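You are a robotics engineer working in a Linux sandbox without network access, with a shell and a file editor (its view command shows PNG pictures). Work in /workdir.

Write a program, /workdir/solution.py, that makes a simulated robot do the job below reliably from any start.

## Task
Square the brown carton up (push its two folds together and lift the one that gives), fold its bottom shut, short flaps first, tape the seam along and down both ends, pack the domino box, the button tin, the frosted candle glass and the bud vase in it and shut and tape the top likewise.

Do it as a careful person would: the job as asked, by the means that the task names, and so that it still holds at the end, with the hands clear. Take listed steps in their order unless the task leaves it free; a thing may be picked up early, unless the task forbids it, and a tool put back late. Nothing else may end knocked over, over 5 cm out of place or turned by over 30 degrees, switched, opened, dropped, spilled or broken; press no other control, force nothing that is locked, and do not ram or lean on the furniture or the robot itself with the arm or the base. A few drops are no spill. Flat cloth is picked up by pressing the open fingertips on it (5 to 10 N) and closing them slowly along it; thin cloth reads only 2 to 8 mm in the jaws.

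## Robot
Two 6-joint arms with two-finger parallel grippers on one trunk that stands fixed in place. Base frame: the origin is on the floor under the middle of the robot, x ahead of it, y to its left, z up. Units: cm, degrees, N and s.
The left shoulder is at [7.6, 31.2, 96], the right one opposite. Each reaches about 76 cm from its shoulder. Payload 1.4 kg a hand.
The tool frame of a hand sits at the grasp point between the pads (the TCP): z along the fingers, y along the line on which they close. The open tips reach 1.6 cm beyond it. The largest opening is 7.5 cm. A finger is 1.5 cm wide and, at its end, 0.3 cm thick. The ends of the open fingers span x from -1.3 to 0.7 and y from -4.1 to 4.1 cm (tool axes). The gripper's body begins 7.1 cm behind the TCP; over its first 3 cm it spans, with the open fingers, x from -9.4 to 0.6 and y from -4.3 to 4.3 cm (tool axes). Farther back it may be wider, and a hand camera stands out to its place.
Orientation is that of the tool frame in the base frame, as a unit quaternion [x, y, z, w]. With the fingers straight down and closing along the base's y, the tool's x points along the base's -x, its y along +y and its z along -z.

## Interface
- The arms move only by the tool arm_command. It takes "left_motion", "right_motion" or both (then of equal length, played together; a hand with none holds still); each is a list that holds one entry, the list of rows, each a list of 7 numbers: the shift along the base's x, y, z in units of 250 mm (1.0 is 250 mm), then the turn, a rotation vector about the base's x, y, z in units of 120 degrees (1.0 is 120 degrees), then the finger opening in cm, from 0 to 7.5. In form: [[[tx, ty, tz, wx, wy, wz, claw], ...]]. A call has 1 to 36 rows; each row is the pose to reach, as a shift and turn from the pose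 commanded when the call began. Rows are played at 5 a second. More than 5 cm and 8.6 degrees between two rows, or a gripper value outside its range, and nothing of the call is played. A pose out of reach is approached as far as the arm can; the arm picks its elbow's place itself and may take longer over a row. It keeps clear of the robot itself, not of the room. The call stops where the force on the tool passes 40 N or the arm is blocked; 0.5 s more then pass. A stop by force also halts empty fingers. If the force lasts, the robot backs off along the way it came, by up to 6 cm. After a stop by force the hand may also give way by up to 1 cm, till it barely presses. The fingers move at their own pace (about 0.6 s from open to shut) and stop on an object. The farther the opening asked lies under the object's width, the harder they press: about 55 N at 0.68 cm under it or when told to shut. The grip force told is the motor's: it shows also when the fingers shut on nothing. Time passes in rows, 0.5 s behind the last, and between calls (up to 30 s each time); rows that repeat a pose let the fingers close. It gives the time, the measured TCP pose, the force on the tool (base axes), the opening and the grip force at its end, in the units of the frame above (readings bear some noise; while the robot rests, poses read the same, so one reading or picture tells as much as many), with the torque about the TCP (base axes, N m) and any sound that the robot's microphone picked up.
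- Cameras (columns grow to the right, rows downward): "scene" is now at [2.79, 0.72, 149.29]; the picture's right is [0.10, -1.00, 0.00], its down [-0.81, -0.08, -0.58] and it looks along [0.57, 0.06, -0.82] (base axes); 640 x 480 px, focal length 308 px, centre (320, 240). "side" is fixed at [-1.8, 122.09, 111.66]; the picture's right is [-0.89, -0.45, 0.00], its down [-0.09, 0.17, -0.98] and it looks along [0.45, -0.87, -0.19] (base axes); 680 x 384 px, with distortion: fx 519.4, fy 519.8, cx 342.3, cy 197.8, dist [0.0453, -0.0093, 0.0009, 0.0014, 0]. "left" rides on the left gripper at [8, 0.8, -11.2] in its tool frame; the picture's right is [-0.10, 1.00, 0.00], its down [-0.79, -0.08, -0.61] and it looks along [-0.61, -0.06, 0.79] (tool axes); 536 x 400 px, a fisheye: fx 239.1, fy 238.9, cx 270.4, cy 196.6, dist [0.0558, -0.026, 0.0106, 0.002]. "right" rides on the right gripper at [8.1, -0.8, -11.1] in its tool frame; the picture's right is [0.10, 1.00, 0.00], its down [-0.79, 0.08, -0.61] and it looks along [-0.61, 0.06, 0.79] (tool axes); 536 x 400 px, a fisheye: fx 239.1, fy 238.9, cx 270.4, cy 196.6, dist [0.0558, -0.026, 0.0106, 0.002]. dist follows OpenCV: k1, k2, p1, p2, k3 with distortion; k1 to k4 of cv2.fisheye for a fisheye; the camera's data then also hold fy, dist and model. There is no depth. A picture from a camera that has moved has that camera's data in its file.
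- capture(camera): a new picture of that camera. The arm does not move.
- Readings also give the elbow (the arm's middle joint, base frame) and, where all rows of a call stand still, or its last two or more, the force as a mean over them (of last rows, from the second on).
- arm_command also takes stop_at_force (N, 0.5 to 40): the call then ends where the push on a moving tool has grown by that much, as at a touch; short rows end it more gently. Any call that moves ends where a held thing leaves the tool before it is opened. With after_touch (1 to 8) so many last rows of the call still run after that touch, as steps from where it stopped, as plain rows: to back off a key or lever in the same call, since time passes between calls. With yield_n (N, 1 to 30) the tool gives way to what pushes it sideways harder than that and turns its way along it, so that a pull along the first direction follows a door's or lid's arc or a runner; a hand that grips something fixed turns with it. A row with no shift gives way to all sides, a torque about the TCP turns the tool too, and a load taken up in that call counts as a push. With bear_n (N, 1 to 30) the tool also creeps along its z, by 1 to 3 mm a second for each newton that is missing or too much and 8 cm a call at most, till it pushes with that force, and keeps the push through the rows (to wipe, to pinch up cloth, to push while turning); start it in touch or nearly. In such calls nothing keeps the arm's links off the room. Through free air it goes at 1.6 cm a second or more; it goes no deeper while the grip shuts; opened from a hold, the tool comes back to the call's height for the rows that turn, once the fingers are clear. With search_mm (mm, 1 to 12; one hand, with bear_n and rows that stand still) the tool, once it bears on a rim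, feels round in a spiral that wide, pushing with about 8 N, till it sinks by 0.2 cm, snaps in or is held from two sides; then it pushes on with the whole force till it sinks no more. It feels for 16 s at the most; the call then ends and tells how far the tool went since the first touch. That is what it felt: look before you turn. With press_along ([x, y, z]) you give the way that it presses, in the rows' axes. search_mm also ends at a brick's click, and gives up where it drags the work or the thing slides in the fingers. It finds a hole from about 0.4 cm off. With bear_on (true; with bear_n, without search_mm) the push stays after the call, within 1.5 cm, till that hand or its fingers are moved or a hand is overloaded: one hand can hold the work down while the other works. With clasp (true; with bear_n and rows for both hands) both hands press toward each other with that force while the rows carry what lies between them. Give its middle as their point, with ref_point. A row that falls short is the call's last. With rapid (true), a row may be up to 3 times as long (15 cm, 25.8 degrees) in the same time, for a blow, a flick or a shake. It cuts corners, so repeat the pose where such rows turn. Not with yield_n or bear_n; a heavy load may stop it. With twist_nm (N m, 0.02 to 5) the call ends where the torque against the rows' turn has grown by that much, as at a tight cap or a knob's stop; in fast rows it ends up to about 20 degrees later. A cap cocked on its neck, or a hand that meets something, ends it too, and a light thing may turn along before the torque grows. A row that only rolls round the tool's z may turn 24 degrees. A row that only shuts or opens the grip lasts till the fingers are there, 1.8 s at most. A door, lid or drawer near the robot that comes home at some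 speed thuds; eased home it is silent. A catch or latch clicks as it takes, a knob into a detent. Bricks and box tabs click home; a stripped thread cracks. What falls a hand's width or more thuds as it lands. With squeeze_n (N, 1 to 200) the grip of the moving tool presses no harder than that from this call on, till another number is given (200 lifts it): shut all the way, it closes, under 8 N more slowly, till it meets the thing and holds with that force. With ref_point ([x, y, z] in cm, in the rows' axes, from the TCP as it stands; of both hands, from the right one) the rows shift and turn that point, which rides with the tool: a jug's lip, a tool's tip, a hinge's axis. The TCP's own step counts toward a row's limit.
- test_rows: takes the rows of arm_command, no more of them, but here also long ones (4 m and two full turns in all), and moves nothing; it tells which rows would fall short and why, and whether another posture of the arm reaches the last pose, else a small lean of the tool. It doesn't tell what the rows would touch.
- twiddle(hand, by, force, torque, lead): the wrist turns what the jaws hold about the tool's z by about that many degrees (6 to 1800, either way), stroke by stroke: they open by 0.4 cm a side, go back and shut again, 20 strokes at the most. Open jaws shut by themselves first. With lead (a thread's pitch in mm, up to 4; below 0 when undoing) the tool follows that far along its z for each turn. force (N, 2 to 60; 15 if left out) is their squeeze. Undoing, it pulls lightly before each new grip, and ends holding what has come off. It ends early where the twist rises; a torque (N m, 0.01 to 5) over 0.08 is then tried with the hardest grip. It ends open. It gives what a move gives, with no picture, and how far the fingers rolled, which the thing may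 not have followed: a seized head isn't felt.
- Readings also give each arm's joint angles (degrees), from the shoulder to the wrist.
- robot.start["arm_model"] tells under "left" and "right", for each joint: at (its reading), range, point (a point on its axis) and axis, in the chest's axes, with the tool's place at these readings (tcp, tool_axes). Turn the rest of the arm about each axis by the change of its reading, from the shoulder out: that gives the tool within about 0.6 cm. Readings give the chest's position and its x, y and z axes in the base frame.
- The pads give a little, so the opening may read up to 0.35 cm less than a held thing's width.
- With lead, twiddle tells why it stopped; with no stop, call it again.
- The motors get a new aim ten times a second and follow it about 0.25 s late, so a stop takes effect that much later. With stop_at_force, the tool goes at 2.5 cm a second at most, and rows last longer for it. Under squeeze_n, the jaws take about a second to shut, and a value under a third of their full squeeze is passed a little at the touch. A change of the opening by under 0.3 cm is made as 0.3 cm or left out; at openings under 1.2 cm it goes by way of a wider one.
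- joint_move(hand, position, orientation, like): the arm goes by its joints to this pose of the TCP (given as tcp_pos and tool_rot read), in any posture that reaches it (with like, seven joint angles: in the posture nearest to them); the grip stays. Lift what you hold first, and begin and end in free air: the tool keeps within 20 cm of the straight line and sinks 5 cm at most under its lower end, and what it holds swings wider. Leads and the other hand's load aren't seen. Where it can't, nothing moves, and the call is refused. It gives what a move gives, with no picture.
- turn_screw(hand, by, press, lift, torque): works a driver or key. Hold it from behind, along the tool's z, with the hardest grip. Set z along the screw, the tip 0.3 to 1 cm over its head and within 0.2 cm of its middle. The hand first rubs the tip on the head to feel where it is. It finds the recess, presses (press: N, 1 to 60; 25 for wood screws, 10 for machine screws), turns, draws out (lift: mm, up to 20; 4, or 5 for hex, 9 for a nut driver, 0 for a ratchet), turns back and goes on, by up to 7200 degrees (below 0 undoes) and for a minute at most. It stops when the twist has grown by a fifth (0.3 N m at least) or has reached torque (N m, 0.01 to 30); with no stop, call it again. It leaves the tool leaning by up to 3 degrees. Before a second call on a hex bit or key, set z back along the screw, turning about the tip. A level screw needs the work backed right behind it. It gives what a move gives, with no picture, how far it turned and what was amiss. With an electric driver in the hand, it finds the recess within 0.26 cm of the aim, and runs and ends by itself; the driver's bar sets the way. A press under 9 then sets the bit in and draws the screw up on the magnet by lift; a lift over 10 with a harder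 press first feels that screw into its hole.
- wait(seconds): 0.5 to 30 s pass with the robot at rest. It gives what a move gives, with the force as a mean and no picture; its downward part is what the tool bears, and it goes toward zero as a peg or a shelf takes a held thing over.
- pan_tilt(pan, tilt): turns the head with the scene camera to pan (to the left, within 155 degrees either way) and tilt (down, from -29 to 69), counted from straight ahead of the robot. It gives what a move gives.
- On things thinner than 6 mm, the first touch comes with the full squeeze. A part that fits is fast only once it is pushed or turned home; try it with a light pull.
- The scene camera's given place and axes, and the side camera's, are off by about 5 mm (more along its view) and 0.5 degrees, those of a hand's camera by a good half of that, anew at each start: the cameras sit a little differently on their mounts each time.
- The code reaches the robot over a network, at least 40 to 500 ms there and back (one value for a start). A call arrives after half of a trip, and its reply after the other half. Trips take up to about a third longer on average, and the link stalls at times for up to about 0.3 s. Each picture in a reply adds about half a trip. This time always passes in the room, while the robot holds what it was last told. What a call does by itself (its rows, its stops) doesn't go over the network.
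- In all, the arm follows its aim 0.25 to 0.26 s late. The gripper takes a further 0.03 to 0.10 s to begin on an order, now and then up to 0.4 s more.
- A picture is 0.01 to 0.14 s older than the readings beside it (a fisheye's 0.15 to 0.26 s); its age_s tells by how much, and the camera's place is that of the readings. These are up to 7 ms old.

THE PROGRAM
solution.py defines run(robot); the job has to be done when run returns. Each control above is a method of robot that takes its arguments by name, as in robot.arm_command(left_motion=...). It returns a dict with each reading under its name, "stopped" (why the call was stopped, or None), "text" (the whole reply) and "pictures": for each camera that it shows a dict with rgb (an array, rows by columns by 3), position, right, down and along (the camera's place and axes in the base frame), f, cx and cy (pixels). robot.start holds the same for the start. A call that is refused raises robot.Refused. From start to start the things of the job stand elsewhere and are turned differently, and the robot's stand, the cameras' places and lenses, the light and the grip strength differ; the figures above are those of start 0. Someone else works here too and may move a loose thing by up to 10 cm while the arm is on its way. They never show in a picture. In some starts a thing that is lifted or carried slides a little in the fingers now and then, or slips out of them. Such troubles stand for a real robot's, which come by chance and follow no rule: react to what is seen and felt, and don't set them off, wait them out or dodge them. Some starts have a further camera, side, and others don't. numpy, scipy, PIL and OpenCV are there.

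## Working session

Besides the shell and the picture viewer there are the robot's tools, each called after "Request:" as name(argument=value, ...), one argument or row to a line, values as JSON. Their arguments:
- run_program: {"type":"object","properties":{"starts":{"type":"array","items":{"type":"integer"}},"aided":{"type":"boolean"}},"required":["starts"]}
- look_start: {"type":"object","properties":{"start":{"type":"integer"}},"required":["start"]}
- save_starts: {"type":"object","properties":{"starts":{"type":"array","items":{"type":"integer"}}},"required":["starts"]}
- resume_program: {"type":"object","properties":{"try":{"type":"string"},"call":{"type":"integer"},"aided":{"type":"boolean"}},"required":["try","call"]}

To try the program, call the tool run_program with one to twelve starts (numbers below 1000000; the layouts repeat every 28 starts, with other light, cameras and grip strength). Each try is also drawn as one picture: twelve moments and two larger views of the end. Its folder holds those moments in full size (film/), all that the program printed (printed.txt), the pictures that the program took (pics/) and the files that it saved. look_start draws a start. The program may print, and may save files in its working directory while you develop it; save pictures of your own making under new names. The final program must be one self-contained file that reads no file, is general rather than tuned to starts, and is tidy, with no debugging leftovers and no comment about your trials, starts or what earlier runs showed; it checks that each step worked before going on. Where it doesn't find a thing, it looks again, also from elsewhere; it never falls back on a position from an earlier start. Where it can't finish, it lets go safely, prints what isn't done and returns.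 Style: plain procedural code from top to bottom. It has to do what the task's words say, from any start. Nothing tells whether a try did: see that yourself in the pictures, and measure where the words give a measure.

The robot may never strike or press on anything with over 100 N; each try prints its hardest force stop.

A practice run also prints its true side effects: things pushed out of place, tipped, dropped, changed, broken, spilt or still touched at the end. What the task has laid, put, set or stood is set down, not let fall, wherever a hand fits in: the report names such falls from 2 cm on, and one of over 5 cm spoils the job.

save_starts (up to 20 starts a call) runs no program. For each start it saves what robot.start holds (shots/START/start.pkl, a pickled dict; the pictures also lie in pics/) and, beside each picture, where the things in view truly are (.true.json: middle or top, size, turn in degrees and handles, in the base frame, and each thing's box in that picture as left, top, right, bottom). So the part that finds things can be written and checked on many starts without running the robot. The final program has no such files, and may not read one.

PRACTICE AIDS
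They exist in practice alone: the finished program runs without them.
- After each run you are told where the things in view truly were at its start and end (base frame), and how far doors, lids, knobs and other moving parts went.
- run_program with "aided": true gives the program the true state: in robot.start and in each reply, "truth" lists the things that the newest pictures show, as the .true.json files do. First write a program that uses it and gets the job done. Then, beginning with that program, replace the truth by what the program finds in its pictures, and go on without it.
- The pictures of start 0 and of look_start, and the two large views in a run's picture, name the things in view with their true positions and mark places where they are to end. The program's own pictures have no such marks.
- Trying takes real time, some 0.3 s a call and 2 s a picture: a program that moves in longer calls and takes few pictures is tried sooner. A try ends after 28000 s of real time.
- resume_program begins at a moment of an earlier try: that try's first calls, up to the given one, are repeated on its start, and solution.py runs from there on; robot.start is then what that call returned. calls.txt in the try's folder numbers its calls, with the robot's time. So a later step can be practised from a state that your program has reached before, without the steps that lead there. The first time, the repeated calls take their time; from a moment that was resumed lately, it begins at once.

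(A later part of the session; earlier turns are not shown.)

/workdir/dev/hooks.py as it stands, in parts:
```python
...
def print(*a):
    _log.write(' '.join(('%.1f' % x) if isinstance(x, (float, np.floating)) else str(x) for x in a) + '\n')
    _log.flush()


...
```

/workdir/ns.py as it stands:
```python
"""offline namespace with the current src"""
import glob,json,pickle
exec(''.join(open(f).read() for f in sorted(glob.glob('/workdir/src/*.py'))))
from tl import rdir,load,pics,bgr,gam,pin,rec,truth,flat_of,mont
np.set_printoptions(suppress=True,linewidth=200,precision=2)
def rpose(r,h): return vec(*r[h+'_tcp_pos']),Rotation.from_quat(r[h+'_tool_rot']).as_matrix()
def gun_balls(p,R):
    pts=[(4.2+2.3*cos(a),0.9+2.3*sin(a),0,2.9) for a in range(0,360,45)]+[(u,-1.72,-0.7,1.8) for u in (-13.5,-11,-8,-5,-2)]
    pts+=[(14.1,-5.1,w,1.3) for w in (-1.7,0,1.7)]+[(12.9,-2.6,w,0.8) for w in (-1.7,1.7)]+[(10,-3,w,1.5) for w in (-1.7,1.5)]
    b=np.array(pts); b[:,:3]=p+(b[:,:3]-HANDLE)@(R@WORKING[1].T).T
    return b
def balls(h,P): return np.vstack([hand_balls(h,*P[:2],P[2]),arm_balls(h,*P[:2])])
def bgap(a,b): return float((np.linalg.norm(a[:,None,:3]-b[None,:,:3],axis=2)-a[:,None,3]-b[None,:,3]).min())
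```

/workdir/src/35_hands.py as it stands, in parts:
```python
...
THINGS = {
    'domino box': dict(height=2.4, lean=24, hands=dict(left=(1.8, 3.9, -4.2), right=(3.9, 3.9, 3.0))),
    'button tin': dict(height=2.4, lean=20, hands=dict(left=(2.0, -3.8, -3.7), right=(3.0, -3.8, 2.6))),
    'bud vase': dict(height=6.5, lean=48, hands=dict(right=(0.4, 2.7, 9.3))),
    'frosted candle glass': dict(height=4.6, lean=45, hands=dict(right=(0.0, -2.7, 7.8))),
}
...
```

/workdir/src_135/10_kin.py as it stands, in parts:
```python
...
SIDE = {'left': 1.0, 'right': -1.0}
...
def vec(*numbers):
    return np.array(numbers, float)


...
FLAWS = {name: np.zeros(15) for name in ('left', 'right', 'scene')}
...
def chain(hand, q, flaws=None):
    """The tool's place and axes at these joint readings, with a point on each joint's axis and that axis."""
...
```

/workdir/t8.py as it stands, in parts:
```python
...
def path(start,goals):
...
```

```bash
cd /workdir && grep -n -B45 -A40 'does not go down' runs/137_start279/log.txt | cut -c1-250
```

```text
740-MARK 17 pack domino box 428 t=798
741-#429 capture scene
742-    see 6599/0.99 (1) [43.2 -4.1 79.1] turn -0.8 shear -2.0 flaps [1.0, -2.0, 0.0, 0.0] ERR [-0.6 -0.2 -0.1] 0.8 max 0.9
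743-     wall 88.5 bot - - - - top -0 - -2 1
744-#430 capture scene
745-    look box [-0.3, 0.2] 0; tin [-0.2, 0.4] 3; vase [-0.8, -0.3]; glass [-0.7, -0.1]; tall [-0.3, 0.2] -1; short [-0.3, 0.3] 1; gun [-0.9, 0.2] 0
746-pack hold [(np.float64(1.649696247834302), 'left', (0, 24, 1.8, 0, 0))]
747-#431 t=805 | L [63.  36.1 80.3] e[ 0.1 -0.1 -0.1] r[0. 0. 0.] F[ 0. -0.  0.] g7.50  
748-#432 wait 
749-#433 capture left
750-hand sees domino box 7.1 [-0.2 -0.1  0. ] 0.0 [-0.1 -0.1 -0.1]
751-#434 t=807 | L [62.7 36.  79.3] e[-0.1 -0.1 -0.5] r[0. 1. 0.] F[-0. -0.  1.] g7.50  
752-#435 wait 
753-#436 capture left
754-hand sees domino box 7.1 [-0.2  0.   0. ] 1.5 [-0.1  0.  -0.1]
755-#437 t=810 | L [62.9 36.1 76.4] e[ 0.1 -0.1  0.1] r[ 0. -0.  0.] F[-0. -0. -0.] g7.50  
756-#438 t=812 | L [62.9 36.1 76.1] e[ 0.1 -0.1 -0.2] r[ 0. -0.  0.] F[-1. -0.  1.] g4.90  
757-width domino box 49.0
758-    domino box c=[61.4, 35.8, 75.7] y=5.0 t=0
759-#439 t=813 | L [62.6 36.1 78.9] e[-0.2 -0.1 -0.4] r[0. 0. 0.] F[-0. -0.  1.] g4.90  
760-#440 t=816 | L [ 53.9  35.2 100.9] e[ 0.  -0.  -0.1] r[0. 0. 0.] F[-0. -0.  0.] g4.87  
761-#441 t=820 | L [44.4 -8.4 95. ] e[-0.1 -0.  -0.9] r[ 1.  1. -0.] F[-0.  0.  2.] g4.87  
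762-     wall 88.5 bot - 90 90 90 top -0 1 -2 1 [35.5 -6.  79.2] -8.2
763-    domino box c=[46.0, -10.5, 89.0] y=180.0 t=90
764-#442 t=823 | L [47.6 -9.3 85.2] e[ 0.6 -0.9  3.7] r[-2. -3. -0.] F[ 3. -3. -9.] g4.90  
765-     wall 88.4 bot 90 90 - 90 top 0 0 -1 1 [26.8  2.9 81.8] 53.1
766-    domino box c=[49.4, -11.8, 80.0] y=169.0 t=93
767-#443 t=825 | L [ 49.6 -11.8  84.8] e[ 2.6 -3.4  7.9] r[-9. -8. -1.] F[  5.  -4. -15.] g4.90  
768-     wall 88.4 bot 90 - - 90 top 0 0 -1 1 [26.8  2.9 81.8] 53.1
769-    domino box c=[51.8, -14.0, 80.0] y=-179.0 t=90
770-#444 t=827 | L [ 48.7 -10.2  85.4] e[ 0.5 -1.8  3.1] r[-4. -3. -1.] F[ 2.  0. -6.] g4.90  
771-     wall 88.4 bot 90 90 - 90 top 0 0 -1 1 [26.8  2.9 81.8] 53.1
772-    domino box c=[50.4, -12.2, 80.1] y=-162.0 t=85
773-#445 t=829 | L [ 50.6 -11.7  84.8] e[ 2.3 -3.3  7.9] r[-9. -7. -2.] F[  6.  -3. -15.] g4.90  
774-     wall 88.4 bot 90 - - 90 top 0 0 -1 1 [26.8  2.9 81.8] 53.1
775-    domino box c=[52.6, -14.0, 80.0] y=-180.0 t=90
776-#446 t=831 | L [ 49.9 -10.3  85.4] e[ 0.5 -1.9  3.2] r[-4. -2. -1.] F[ 2.  0. -6.] g4.90  
777-     wall 88.4 bot 90 - - 90 top 0 0 -1 1 [26.8  2.9 81.8] 53.1
778-    domino box c=[51.5, -12.2, 80.0] y=-161.0 t=85
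779-#447 t=833 | L [ 51.6 -11.8  84.8] e[ 2.2 -3.3  7.9] r[-9. -7. -1.] F[  6.  -3. -14.] g4.90  
780-     wall 88.4 bot 90 - - 90 top 0 0 -1 1 [26.8  2.9 81.8] 53.1
781-    domino box c=[53.7, -14.0, 80.0] y=-179.0 t=90
782-#448 t=835 | L [ 51.1 -10.1  85.4] e[ 0.4 -1.7  3.1] r[-5. -2. -1.] F[ 2.  0. -5.] g4.90  
783-#449 t=838 | L [44.7 -8.4 96.4] e[ 0.2 -0.1  0.5] r[-1. -1.  1.] F[-0. -0. -1.] g4.90  
784-IN 
785:Trouble: the domino box does not go down to the bottom of the carton
786-#450 t=842 | L [ 36.3   0.3 110.3] e[-0.1 -0.  -0.1] r[0. 0. 0.] F[ 0. -0.  0.] g4.90 | R [ 29.3 -42.2 103.9] e[ 0.2 -0.2 -0.1] r[-0.  0. -0.] F[-0.  0.  1.] g7.47  
787-#451 t=847 | L [62.6 36.6 85.3] e[-0.2  0.4  0. ] r[0. 0. 1.] F[-0. -0. -0.] g4.90  
788-#452 t=849 | L [64.  36.8 84.8] e[1.1 0.6 4.5] r[ 1. -4.  1.] F[  4.   0. -10.] g4.90  
789-#453 t=850 | L [68.1 37.2 83.5] e[5.3 1.1 7.5] r[  2. -14.   1.] F[  0.  -0. -11.] g4.90  
790-#454 t=852 | L [63.5 36.6 85.1] e[0.7 0.4 1.9] r[ 1. -3.  1.] F[ 1. -0. -4.] g4.87  
791-#455 t=854 | L [62.8 36.5 84.6] e[-0.1  0.4  1.4] r[ 0. -1.  1.] F[ 2. -0. -4.] g7.47  
792-#456 t=855 | L [63.5 36.6 87. ] e[0.7 0.4 0.8] r[ 1. -2.  1.] F[-1. -1. -1.] g7.47  
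793-#457 t=857 | L [ 54.   35.4 101.1] e[0.1 0.2 0.1] r[-0. -1.  1.] F[-0. -0. -0.] g7.47  
794-#458 t=859 | L [ 29.7  41.9 106.1] e[-0.3 -0.1  0.1] r[-0.  1.  1.] F[ 1.  0. -1.] g7.47 | R [ 29.8 -42.  106. ] e[-0.2  0.  -0. ] r[ 0.  0. -0.] F[ 0. -0. -0.] g7.47  
795-MARK 17 pack domino box 458 t=859
796-#459 capture scene
797-    see 5415/0.93 (1) [28.9  0.1 79.1] turn -35.8 shear -2.0 flaps [1.0, -2.0, 4.0, 5.0] ERR [-1.6 -1.  -1.8] 4.4 max 8.7
798-     wall 88.4 bot 90 - - 90 top 0 - -1 1
799-#460 t=864 | L [25.7  8.7 96.3] e[ 0.1  0.  -0. ] r[ 0. -0.  0.] F[-0. -0.  0.] g6.97  
800-#461 t=866 | L [25.6  7.7 91.1] e[ 0.  -1.   1.8] r[-4. -1. -0.] F[-0. -2. -8.] g6.97  
801-#462 t=869 | L [25.4  7.1 91.2] e[-0.2 -1.6  1.9] r[-6.  0. -1.] F[ 1.  1. -7.] g0.00  
802-     wall 88.4 bot 90 90 90 90 top 0 0 - 1 [28.   0.8 81.8] 45.0
803-IN pack:1885 in_place:1802
804-Trouble: a flap was missed
805-#463 t=872 | L [ 26.3   8.6 104. ] e[-0.1 -0.1 -0. ] r[-0.  0. -0.] F[0. 1. 0.] g2.20 | R [ 29.  -42.1 103.8] e[ 0.  -0.1 -0.2] r[ 0.  1. -0.] F[-0.  0.  1.] g7.47  
806-#464 t=877 | L [ 30.1  42.1 106. ] e[0.1 0.1 0. ] r[ 0. -0. -1.] F[-0. -0.  0.] g7.50 | R [ 29.8 -42.1 106. ] e[-0.2 -0.1 -0. ] r[ 0.  1. -0.] F[ 0.  0. -0.] g7.47  
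807-MARK 17 pack domino box 464 t=877
808-#465 capture scene
809-    see 5874/0.85 8099/0.99 (2) [29.9 -0.8 79.1] turn -34.3 shear -2.0 flaps [-6.0, -8.0, 9.0, 2.0] ERR [-1.5 -0.4 -1.7] -2.1 max 7.9
810-     wall 88.4 bot 90 - - 90 top 0 - -1 -
811-#466 t=882 | L [26.6  7.6 96.4] e[ 0.2 -0.   0.1] r[ 0. -0.  1.] F[-0. -0. -0.] g7.01  
812-#467 t=884 | L [26.5  6.6 91.1] e[ 0.1 -1.1  1.7] r[-4. -0. -0.] F[-0. -1. -8.] g6.97  
813-#468 t=887 | L [26.4  7.1 89.5] e[ 0.  -0.6  0.2] r[-2. -0. -1.] F[0. 2. 0.] g0.00  
814-     wall 88.4 bot 90 90 90 90 top 0 0 - 1 [29.  -1.  81.8] 53.1
815-IN pack:1885 in_place:1802
816-Trouble: a flap was missed
817-#469 t=891 | L [ 27.3   8.5 104. ] e[-0.1 -0.   0. ] r[-0.  0.  0.] F[ 0.  0. -0.] g2.20 | R [ 29.  -42.2 103.8] e[-0.  -0.1 -0.2] r[ 0.  1. -0.] F[-0.  0.  1.] g7.47  
818-#470 t=895 | L [ 30.1  42.2 105.9] e[ 0.1  0.2 -0.1] r[ 0. -0. -1.] F[-0. -0.  1.] g7.50 | R [ 29.8 -42.1 106. ] e[-0.2 -0.1  0. ] r[-0.  1. -0.] F[ 0.  0. -0.] g7.47  
819-MARK 17 pack domino box 470 t=895
820-#471 capture scene
821-    see 6287/0.99 8050/0.98 (2) [31.2 -3.1 79.1] turn -35.6 shear -2.0 flaps [-8.0, -6.0, 9.0, 2.0] ERR [-1.8 -0.4 -2.3] -1.6 max 7.9
822-     wall 88.4 bot - - - 90 top 0 - -1 -
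823-#472 t=900 | L [28.   5.4 96.3] e[ 0.2 -0.1 -0. ] r[-0. -1.  0.] F[-0.  0.  0.] g7.01  
824-#473 t=902 | L [27.9  4.5 91.1] e[-0.  -1.   1.8] r[-4. -1. -1.] F[-0. -1. -7.] g6.97  
825-#474 t=905 | L [28.   4.8 89.4] e[ 0.1 -0.7  0.1] r[-2. -1. -1.] F[0. 2. 1.] g0.00  
```

```bash
cd /workdir && grep -n -B42 -A30 'passed its limit' runs/137_start214/log.txt | cut -c1-250 | head -90
```

```text
162-#120 t=238 | L [43.8  8.  78.8] e[-0.6  0.1 -0.2] r[1. 1. 0.] F[ 1. -0.  0.] g0.00 | R [ 43.6 -12.6  78.7] e[-0.7 -0.2 -0.3] r[-1.  1. -0.] F[0. 0. 1.] g0.00  
163-#121 t=240 | L [43.9  7.8 76.5] e[ 0.5 -0.6  1.6] r[-1. -2. -0.] F[ 0. -0. -6.] g0.00 | R [ 43.8 -12.5  76.7] e[0.5 0.3 1.9] r[ 0. -2. -0.] F[ 0.  0. -7.] g0.00  
164-#122 t=242 | L [44.2  6.2 76.6] e[0.5 1.2 1.6] r[ 2. -1.  1.] F[ 0. -3. -7.] g0.00 | R [ 43.9 -14.   76.8] e[1.  2.1 2.1] r[ 4. -2.  0.] F[ 1. -3. -8.] g0.00  
165-#123 t=243 | L [44.1  4.7 76.6] e[0.5 1.1 1.7] r[ 2. -1.  1.] F[ 0. -3. -7.] g0.00 | R [ 44.3 -15.6  76.8] e[1.4 2.  2. ] r[ 4. -3.  1.] F[ 0. -3. -8.] g0.00  
166-#124 t=244 | L [43.8  3.2 76.6] e[0.4 1.1 1.8] r[ 2. -1.  1.] F[ 0. -3. -7.] g0.00 | R [ 44.5 -17.1  76.8] e[1.9 2.1 2. ] r[ 4. -4.  1.] F[-0. -3. -8.] g0.00  
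167-#125 t=246 | L [44.   1.7 76.6] e[0.5 1.2 1.9] r[ 2. -0.  1.] F[ 1. -3. -7.] g0.00 | R [ 44.3 -18.6  76.8] e[2.1 2.2 2. ] r[ 4. -5.  1.] F[-1. -3. -8.] g0.00  
168-#126 t=247 | L [44.   1.7 76.6] e[0.6 1.3 1.9] r[ 2. -0.  1.] F[ 0. -3. -7.] g0.00 | R [ 44.1 -18.7  76.8] e[2.3 2.2 2.1] r[ 4. -5.  1.] F[-1. -3. -8.] g0.00  
169-#127 t=248 | L [44.   1.6 76.6] e[0.6 1.3 1.9] r[ 2. -0.  1.] F[ 0. -3. -7.] g0.00 | R [ 44.1 -18.7  76.8] e[2.4 2.3 2.1] r[ 4. -6.  1.] F[-1. -3. -8.] g0.00  
170-#128 t=250 | L [45.2  1.5 93.4] e[ 0.8 -0.1  0.9] r[-2. -2.  0.] F[-1.  0. -3.] g0.00 | R [ 44.7 -18.2  92.6] e[0.3 0.4 0.1] r[ 1. -1.  0.] F[-0. -1. -0.] g0.00  
171-#129 t=254 | L [ 29.8  42.1 106. ] e[-0.2  0.1  0. ] r[0. 0. 1.] F[ 0. -0. -0.] g7.50 | R [ 29.6 -41.8 106.2] e[-0.4  0.2  0.2] r[0. 0. 0.] F[ 1. -0. -1.] g7.48  
172-MARK 6 place_flat  129 t=254
173-#130 capture scene
174-    see 11609/0.98 11606/0.98 (2) [44.8 -7.5 74.3] turn 0.4 shear -88.7 flaps [0.0, 0.0, 0.0, 0.0] ERR [ 0.  -0.2 -0.3] -0.0 max 0.5
175-     wall 2.0 bot - 0 - -0 [44.8 -7.4 74.7] -89.2
176-MARK 7 prepare domino box 130 t=254
177-#131 capture scene
178-    look box [0.0, -0.2] 1; tin [0.3, -0.2] 2; vase [-0.5, -0.2]; glass [-0.4, -0.2]; tall [0.2, -0.1] -4; short [0.3, 0.0] 2; gun [-0.4, 0.2] 1
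179-plan domino box ('left', (180, 42, 3.5, 12, 0), (array([61., 42.]), np.float64(-167.69198418257207)))
180-#132 t=264 | L [64.  18.2 79.9] e[-0.2  0.1 -0.5] r[0. 1. 0.] F[ 0. -0.  1.] g7.50  
181-#133 wait 
182-#134 capture left
183-hand sees domino box 5.6 [4.2 7.8 0. ] -6.0 [3.2 8.  1.1]
184-#135 wait 
185-#136 capture left
186-either domino box (11.0, 5.0, 3.4) 6.1 5.7
187-    look box [1.8, -0.1] -10; tin UNSEEN [0.3, -0.2] 2; vase UNSEEN [-0.5, -0.2]; glass UNSEEN [-0.4, -0.2]; tall UNSEEN [0.2, -0.1] -4; short UNSEEN [0.3, 0.0] 2; gun UNSEEN [-0.4, 0.2] 1
188-IN prepare:1764
189-Trouble: the domino box is not where it was
190-#137 t=273 | L [ 53.5  21.8 105. ] e[0.5 0.1 1. ] r[ 0. -2.  0.] F[ 0. -1. -2.] g7.50 | R [ 29. -42. 104.] e[ 0.3 -0.2  0. ] r[-0. -0. -0.] F[-0.  0.  0.] g7.48  
191-#138 t=277 | L [ 30.1  42.1 105.9] e[ 0.1  0.1 -0.1] r[-0. -0. -1.] F[-1. -0.  1.] g7.50 | R [ 29.8 -42.  105.9] e[-0.2  0.  -0.1] r[ 0.  1. -0.] F[0. 0. 0.] g7.48  
192-MARK 7 prepare domino box 138 t=277
193-#139 capture scene
194-    look box [0.1, -0.2] -1; tin [0.3, -0.1] 1; vase [-0.5, -0.2]; glass [-0.4, -0.2]; tall [0.2, -0.1] -4; short [0.3, 0.0] 0; gun [-0.3, 0.2] 1
195-plan domino box ('left', (180, 52, 3.5, 22, 0), (array([61., 44.]), np.float64(-165.71890426402916)))
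196-#140 t=286 | L [66.9 25.6 78.5] e[-0.2 -0.  -1.9] r[-0.  1.  0.] F[-2.  2.  3.] g7.50  
197-#141 wait 
198-#142 capture left
199-hand sees domino box 8.6 [0.8 0.  0. ] 0.0 [0.6 0.3 0.1]
200-#143 t=289 | L [68.3 26.  80.9] e[0.8 0.1 0.9] r[ 0. -2.  0.] F[ 0. -1. -1.] g7.50  
201-#144 wait 
202-#145 capture left
203-hand sees domino box 7.9 [1.4 0.4 0. ] 1.5 [1.1 0.8 0.2]
204:#146 t=292 | L [66.6 25.3 77.8] e[-1.4 -0.9  1.3] r[-2.  4. -1.] F[ 6. -1. -4.] g7.50 stopped in row 2 (left hand): the force on the tool passed its limit at 40 N (the readings 
205-IN prepare:1764 shift:1575 take:904 move:1997
206:Trouble: stopped in row 2 (left hand): the force on the tool passed its limit at 40 N (the readings are from after the stop); the commanded pose is now the measured one
207-#147 t=297 | L [ 55.6  28.  105.3] e[0.8 0.3 1.3] r[ 1. -2.  1.] F[ 1. -2. -2.] g7.50 | R [ 29.  -42.1 104. ] e[ 0.1 -0.2 -0. ] r[-0.  0. -0.] F[-0.  0.  0.] g7.48  
208-#148 t=300 | L [ 30.6  42.2 107.7] e[0.6 0.2 1.7] r[ 1. -0. -2.] F[  2.   0. -10.] g7.50 | R [ 29.8 -41.9 106. ] e[-0.2  0.1  0. ] r[ 0.  1. -0.] F[ 1.  0. -0.] g7.48  
209-#149 joint_move 
210-MARK 7 prepare domino box 149 t=301
211-#150 capture scene
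212-    look box [-0.0, -0.2] 0; tin [0.2, -0.2] 1; vase [-0.5, -0.2]; glass [-0.4, -0.2]; tall [0.2, -0.1] -4; short [0.3, 0.0] 0; gun [-0.4, 0.2] 1
213-plan domino box ('left', (180, 52, 0, 22, 0), (array([61., 42.]), np.float64(-167.69198418257207)))
214-#151 t=311 | L [68.3 29.  81.9] e[ 1.4 -0.1  1.5] r[-0. -4. -0.] F[-1.  0. -1.] g7.50  
215-#152 wait 
216-#153 capture left
217-hand sees domino box 7.7 [1.2 0.2 0. ] 0.8 [1.1 0.5 0.1]
218-#154 t=314 | L [66.9 29.2 78.5] e[-0.8 -0.2 -1.5] r[-0.  3.  0.] F[-0.  1.  2.] g7.50  
219-#155 wait 
220-#156 capture left
221-hand sees domino box 7.8 [0.9 0.4 0. ] 0.8 [ 0.9  0.4 -0. ]
222-#157 t=317 | L [67.5 29.3 76.5] e[-0.1 -0.1  0.1] r[ 0. -0. -0.] F[-0.  0. -0.] g7.50  
223-#158 t=319 | L [67.6 29.1 76.4] e[ 0.  -0.3 -0. ] r[-1. -0. -0.] F[-1.  1.  0.] g4.93  
224-width domino box 49.3
225-    domino box c=[66.5, 29.2, 75.7] y=112.0 t=0
226-#159 t=321 | L [68.4 29.3 81.8] e[ 0.8 -0.1  2.4] r[-0. -3. -0.] F[ 1. -1. -4.] g4.93  
227-#160 t=323 | L [ 58.9  29.4 101.8] e[ 0.3 -0.   0.8] r[ 0. -1. -0.] F[ 0. -1. -1.] g4.87  
228-#161 t=328 | L [60.4 42.1 84.9] e[-0.6  0.1 -0.5] r[-0.  1.  0.] F[ 1.  0. -0.] g4.87  
229-#162 t=330 | L [60.8 42.2 80.3] e[-0.2  0.2 -0.1] r[-0.  1.  0.] F[ 1.  0. -1.] g4.87  
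230-#163 t=332 | L [61.1 42.2 76.5] e[0.1 0.2 0.4] r[ 0. -1.  0.] F[ 1.  0. -1.] g4.87  
231-#164 t=333 | L [61.1 42.1 76.4] e[0.1 0.1 0.2] r[ 0. -1.  0.] F[ 0.  0. -0.] g4.87  
232-#165 t=334 | L [61.1 42.2 76.4] e[0.1 0.2 0.2] r[-0. -1.  0.] F[ 0.  0. -0.] g7.48  
233-#166 t=335 | L [61.  42.1 79.2] e[-0.   0.1  0. ] r[-0. -0.  0.] F[ 0.  0. -0.] g7.48  
234-#167 t=338 | L [ 61.4  42.3 101.4] e[0.4 0.3 0.4] r[ 0. -1.  0.] F[-1. -0.  0.] g7.48  
235-#168 t=341 | L [ 30.1  42.1 106.2] e[0.1 0.1 0.2] r[ 1. -0.  0.] F[ 0. -0. -1.] g7.48  
236-MARK 7 prepare domino box 168 t=341
```

View /workdir/runs/137_start279/film.png

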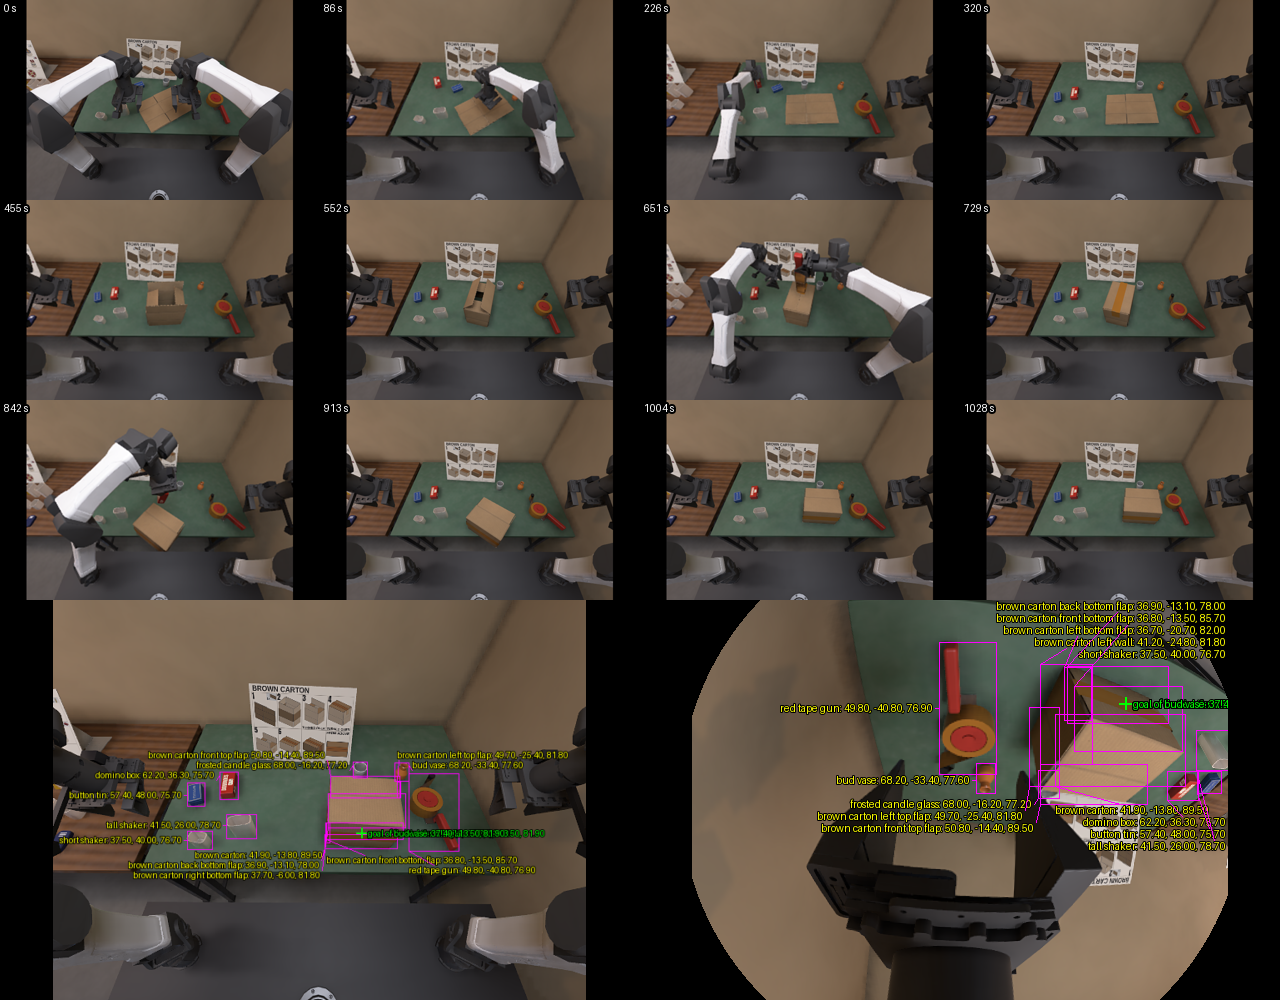

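```bash
cd /workdir && cat t43.py; cat > t46.py <<'E'
from ev import *
import os,sys
runs=sorted(d for d in os.listdir('runs') if os.path.exists(f'runs/{d}/rec.pkl') and int(d[:3])>=120)
tot=0
for run in runs:
    try: R=rec(run)
    except Exception as ex: continue
    cur={}
    for e in R:
        if not e.get('truth') or 'left_tcp_pos' not in e['r']: continue
        T={t['name']:t for t in e['truth']} if isinstance(e['truth'],list) else e['truth']
        for h in SIDE:
            w=e['r'][h+'_gripper_width']; f=e['r'][h+'_gripper_force']
            ld=e['state']['LOAD'][h][0]
            if f<10 or w<1.5:
                if h in cur and len(cur[h])>1:
                    tot+=1
                    c=cur[h]; d=[np.linalg.norm(x[2]-c[0][2]) for x in c]
                    if max(d)>0.9: print(run,h,c[0][1],' | '.join(f"{x[0]} {(x[2]-c[0][2]).round(1)} w{x[3]}" for x in c))
                cur.pop(h,None); continue
            FLAWS[h][:]=e['state']['FLAWS'][h]
            p,Rr=chain(h,np.delete(e['r'][h+'_joint angles'],2))[:2]
            for name in THINGS:
                if name in T:
                    t=T[name]; m=vec(*(t.get('middle') or t.get('center') or t.get('pos')))
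                    if np.linalg.norm(m-p)<8 and (h in cur and cur[h][0][1]==name or h not in cur and np.linalg.norm(m-p)<5):
                        cur.setdefault(h,[]).append((e['n'],name,Rr.T@(m-p),w))
print(tot)
E
./py t46.py 2>&1 | cut -c1-330
```

```text
import pickle,glob,sys
for d in sorted(glob.glob('runs/%s_*'%sys.argv[1])):
  for name in sys.argv[2:]:
    f=open(d+'/rec.pkl','rb'); last=None; out=[]
    while True:
        try: e=pickle.load(f)
        except EOFError: break
        t=e['truth'].get(name)
        if t and t['centre'][2]<77.5:
            k=(*(round(c) for c in t['centre'][:2]),round(t['centre'][2],1),int(t.get('yaw')))
            if k!=last: out.append('#%d %d,%d,%.1f/%d'%((e['n'],)+k))
            last=k
    print(d[9:],name[:6],'  '.join(out[:9]))
Traceback (most recent call last):
  File "/workdir/t46.py", line 21, in <module>
    FLAWS[h][:]=e['state']['FLAWS'][h]
                ~~~~~~~~~~^^^^^^^^^
KeyError: 'FLAWS'
```

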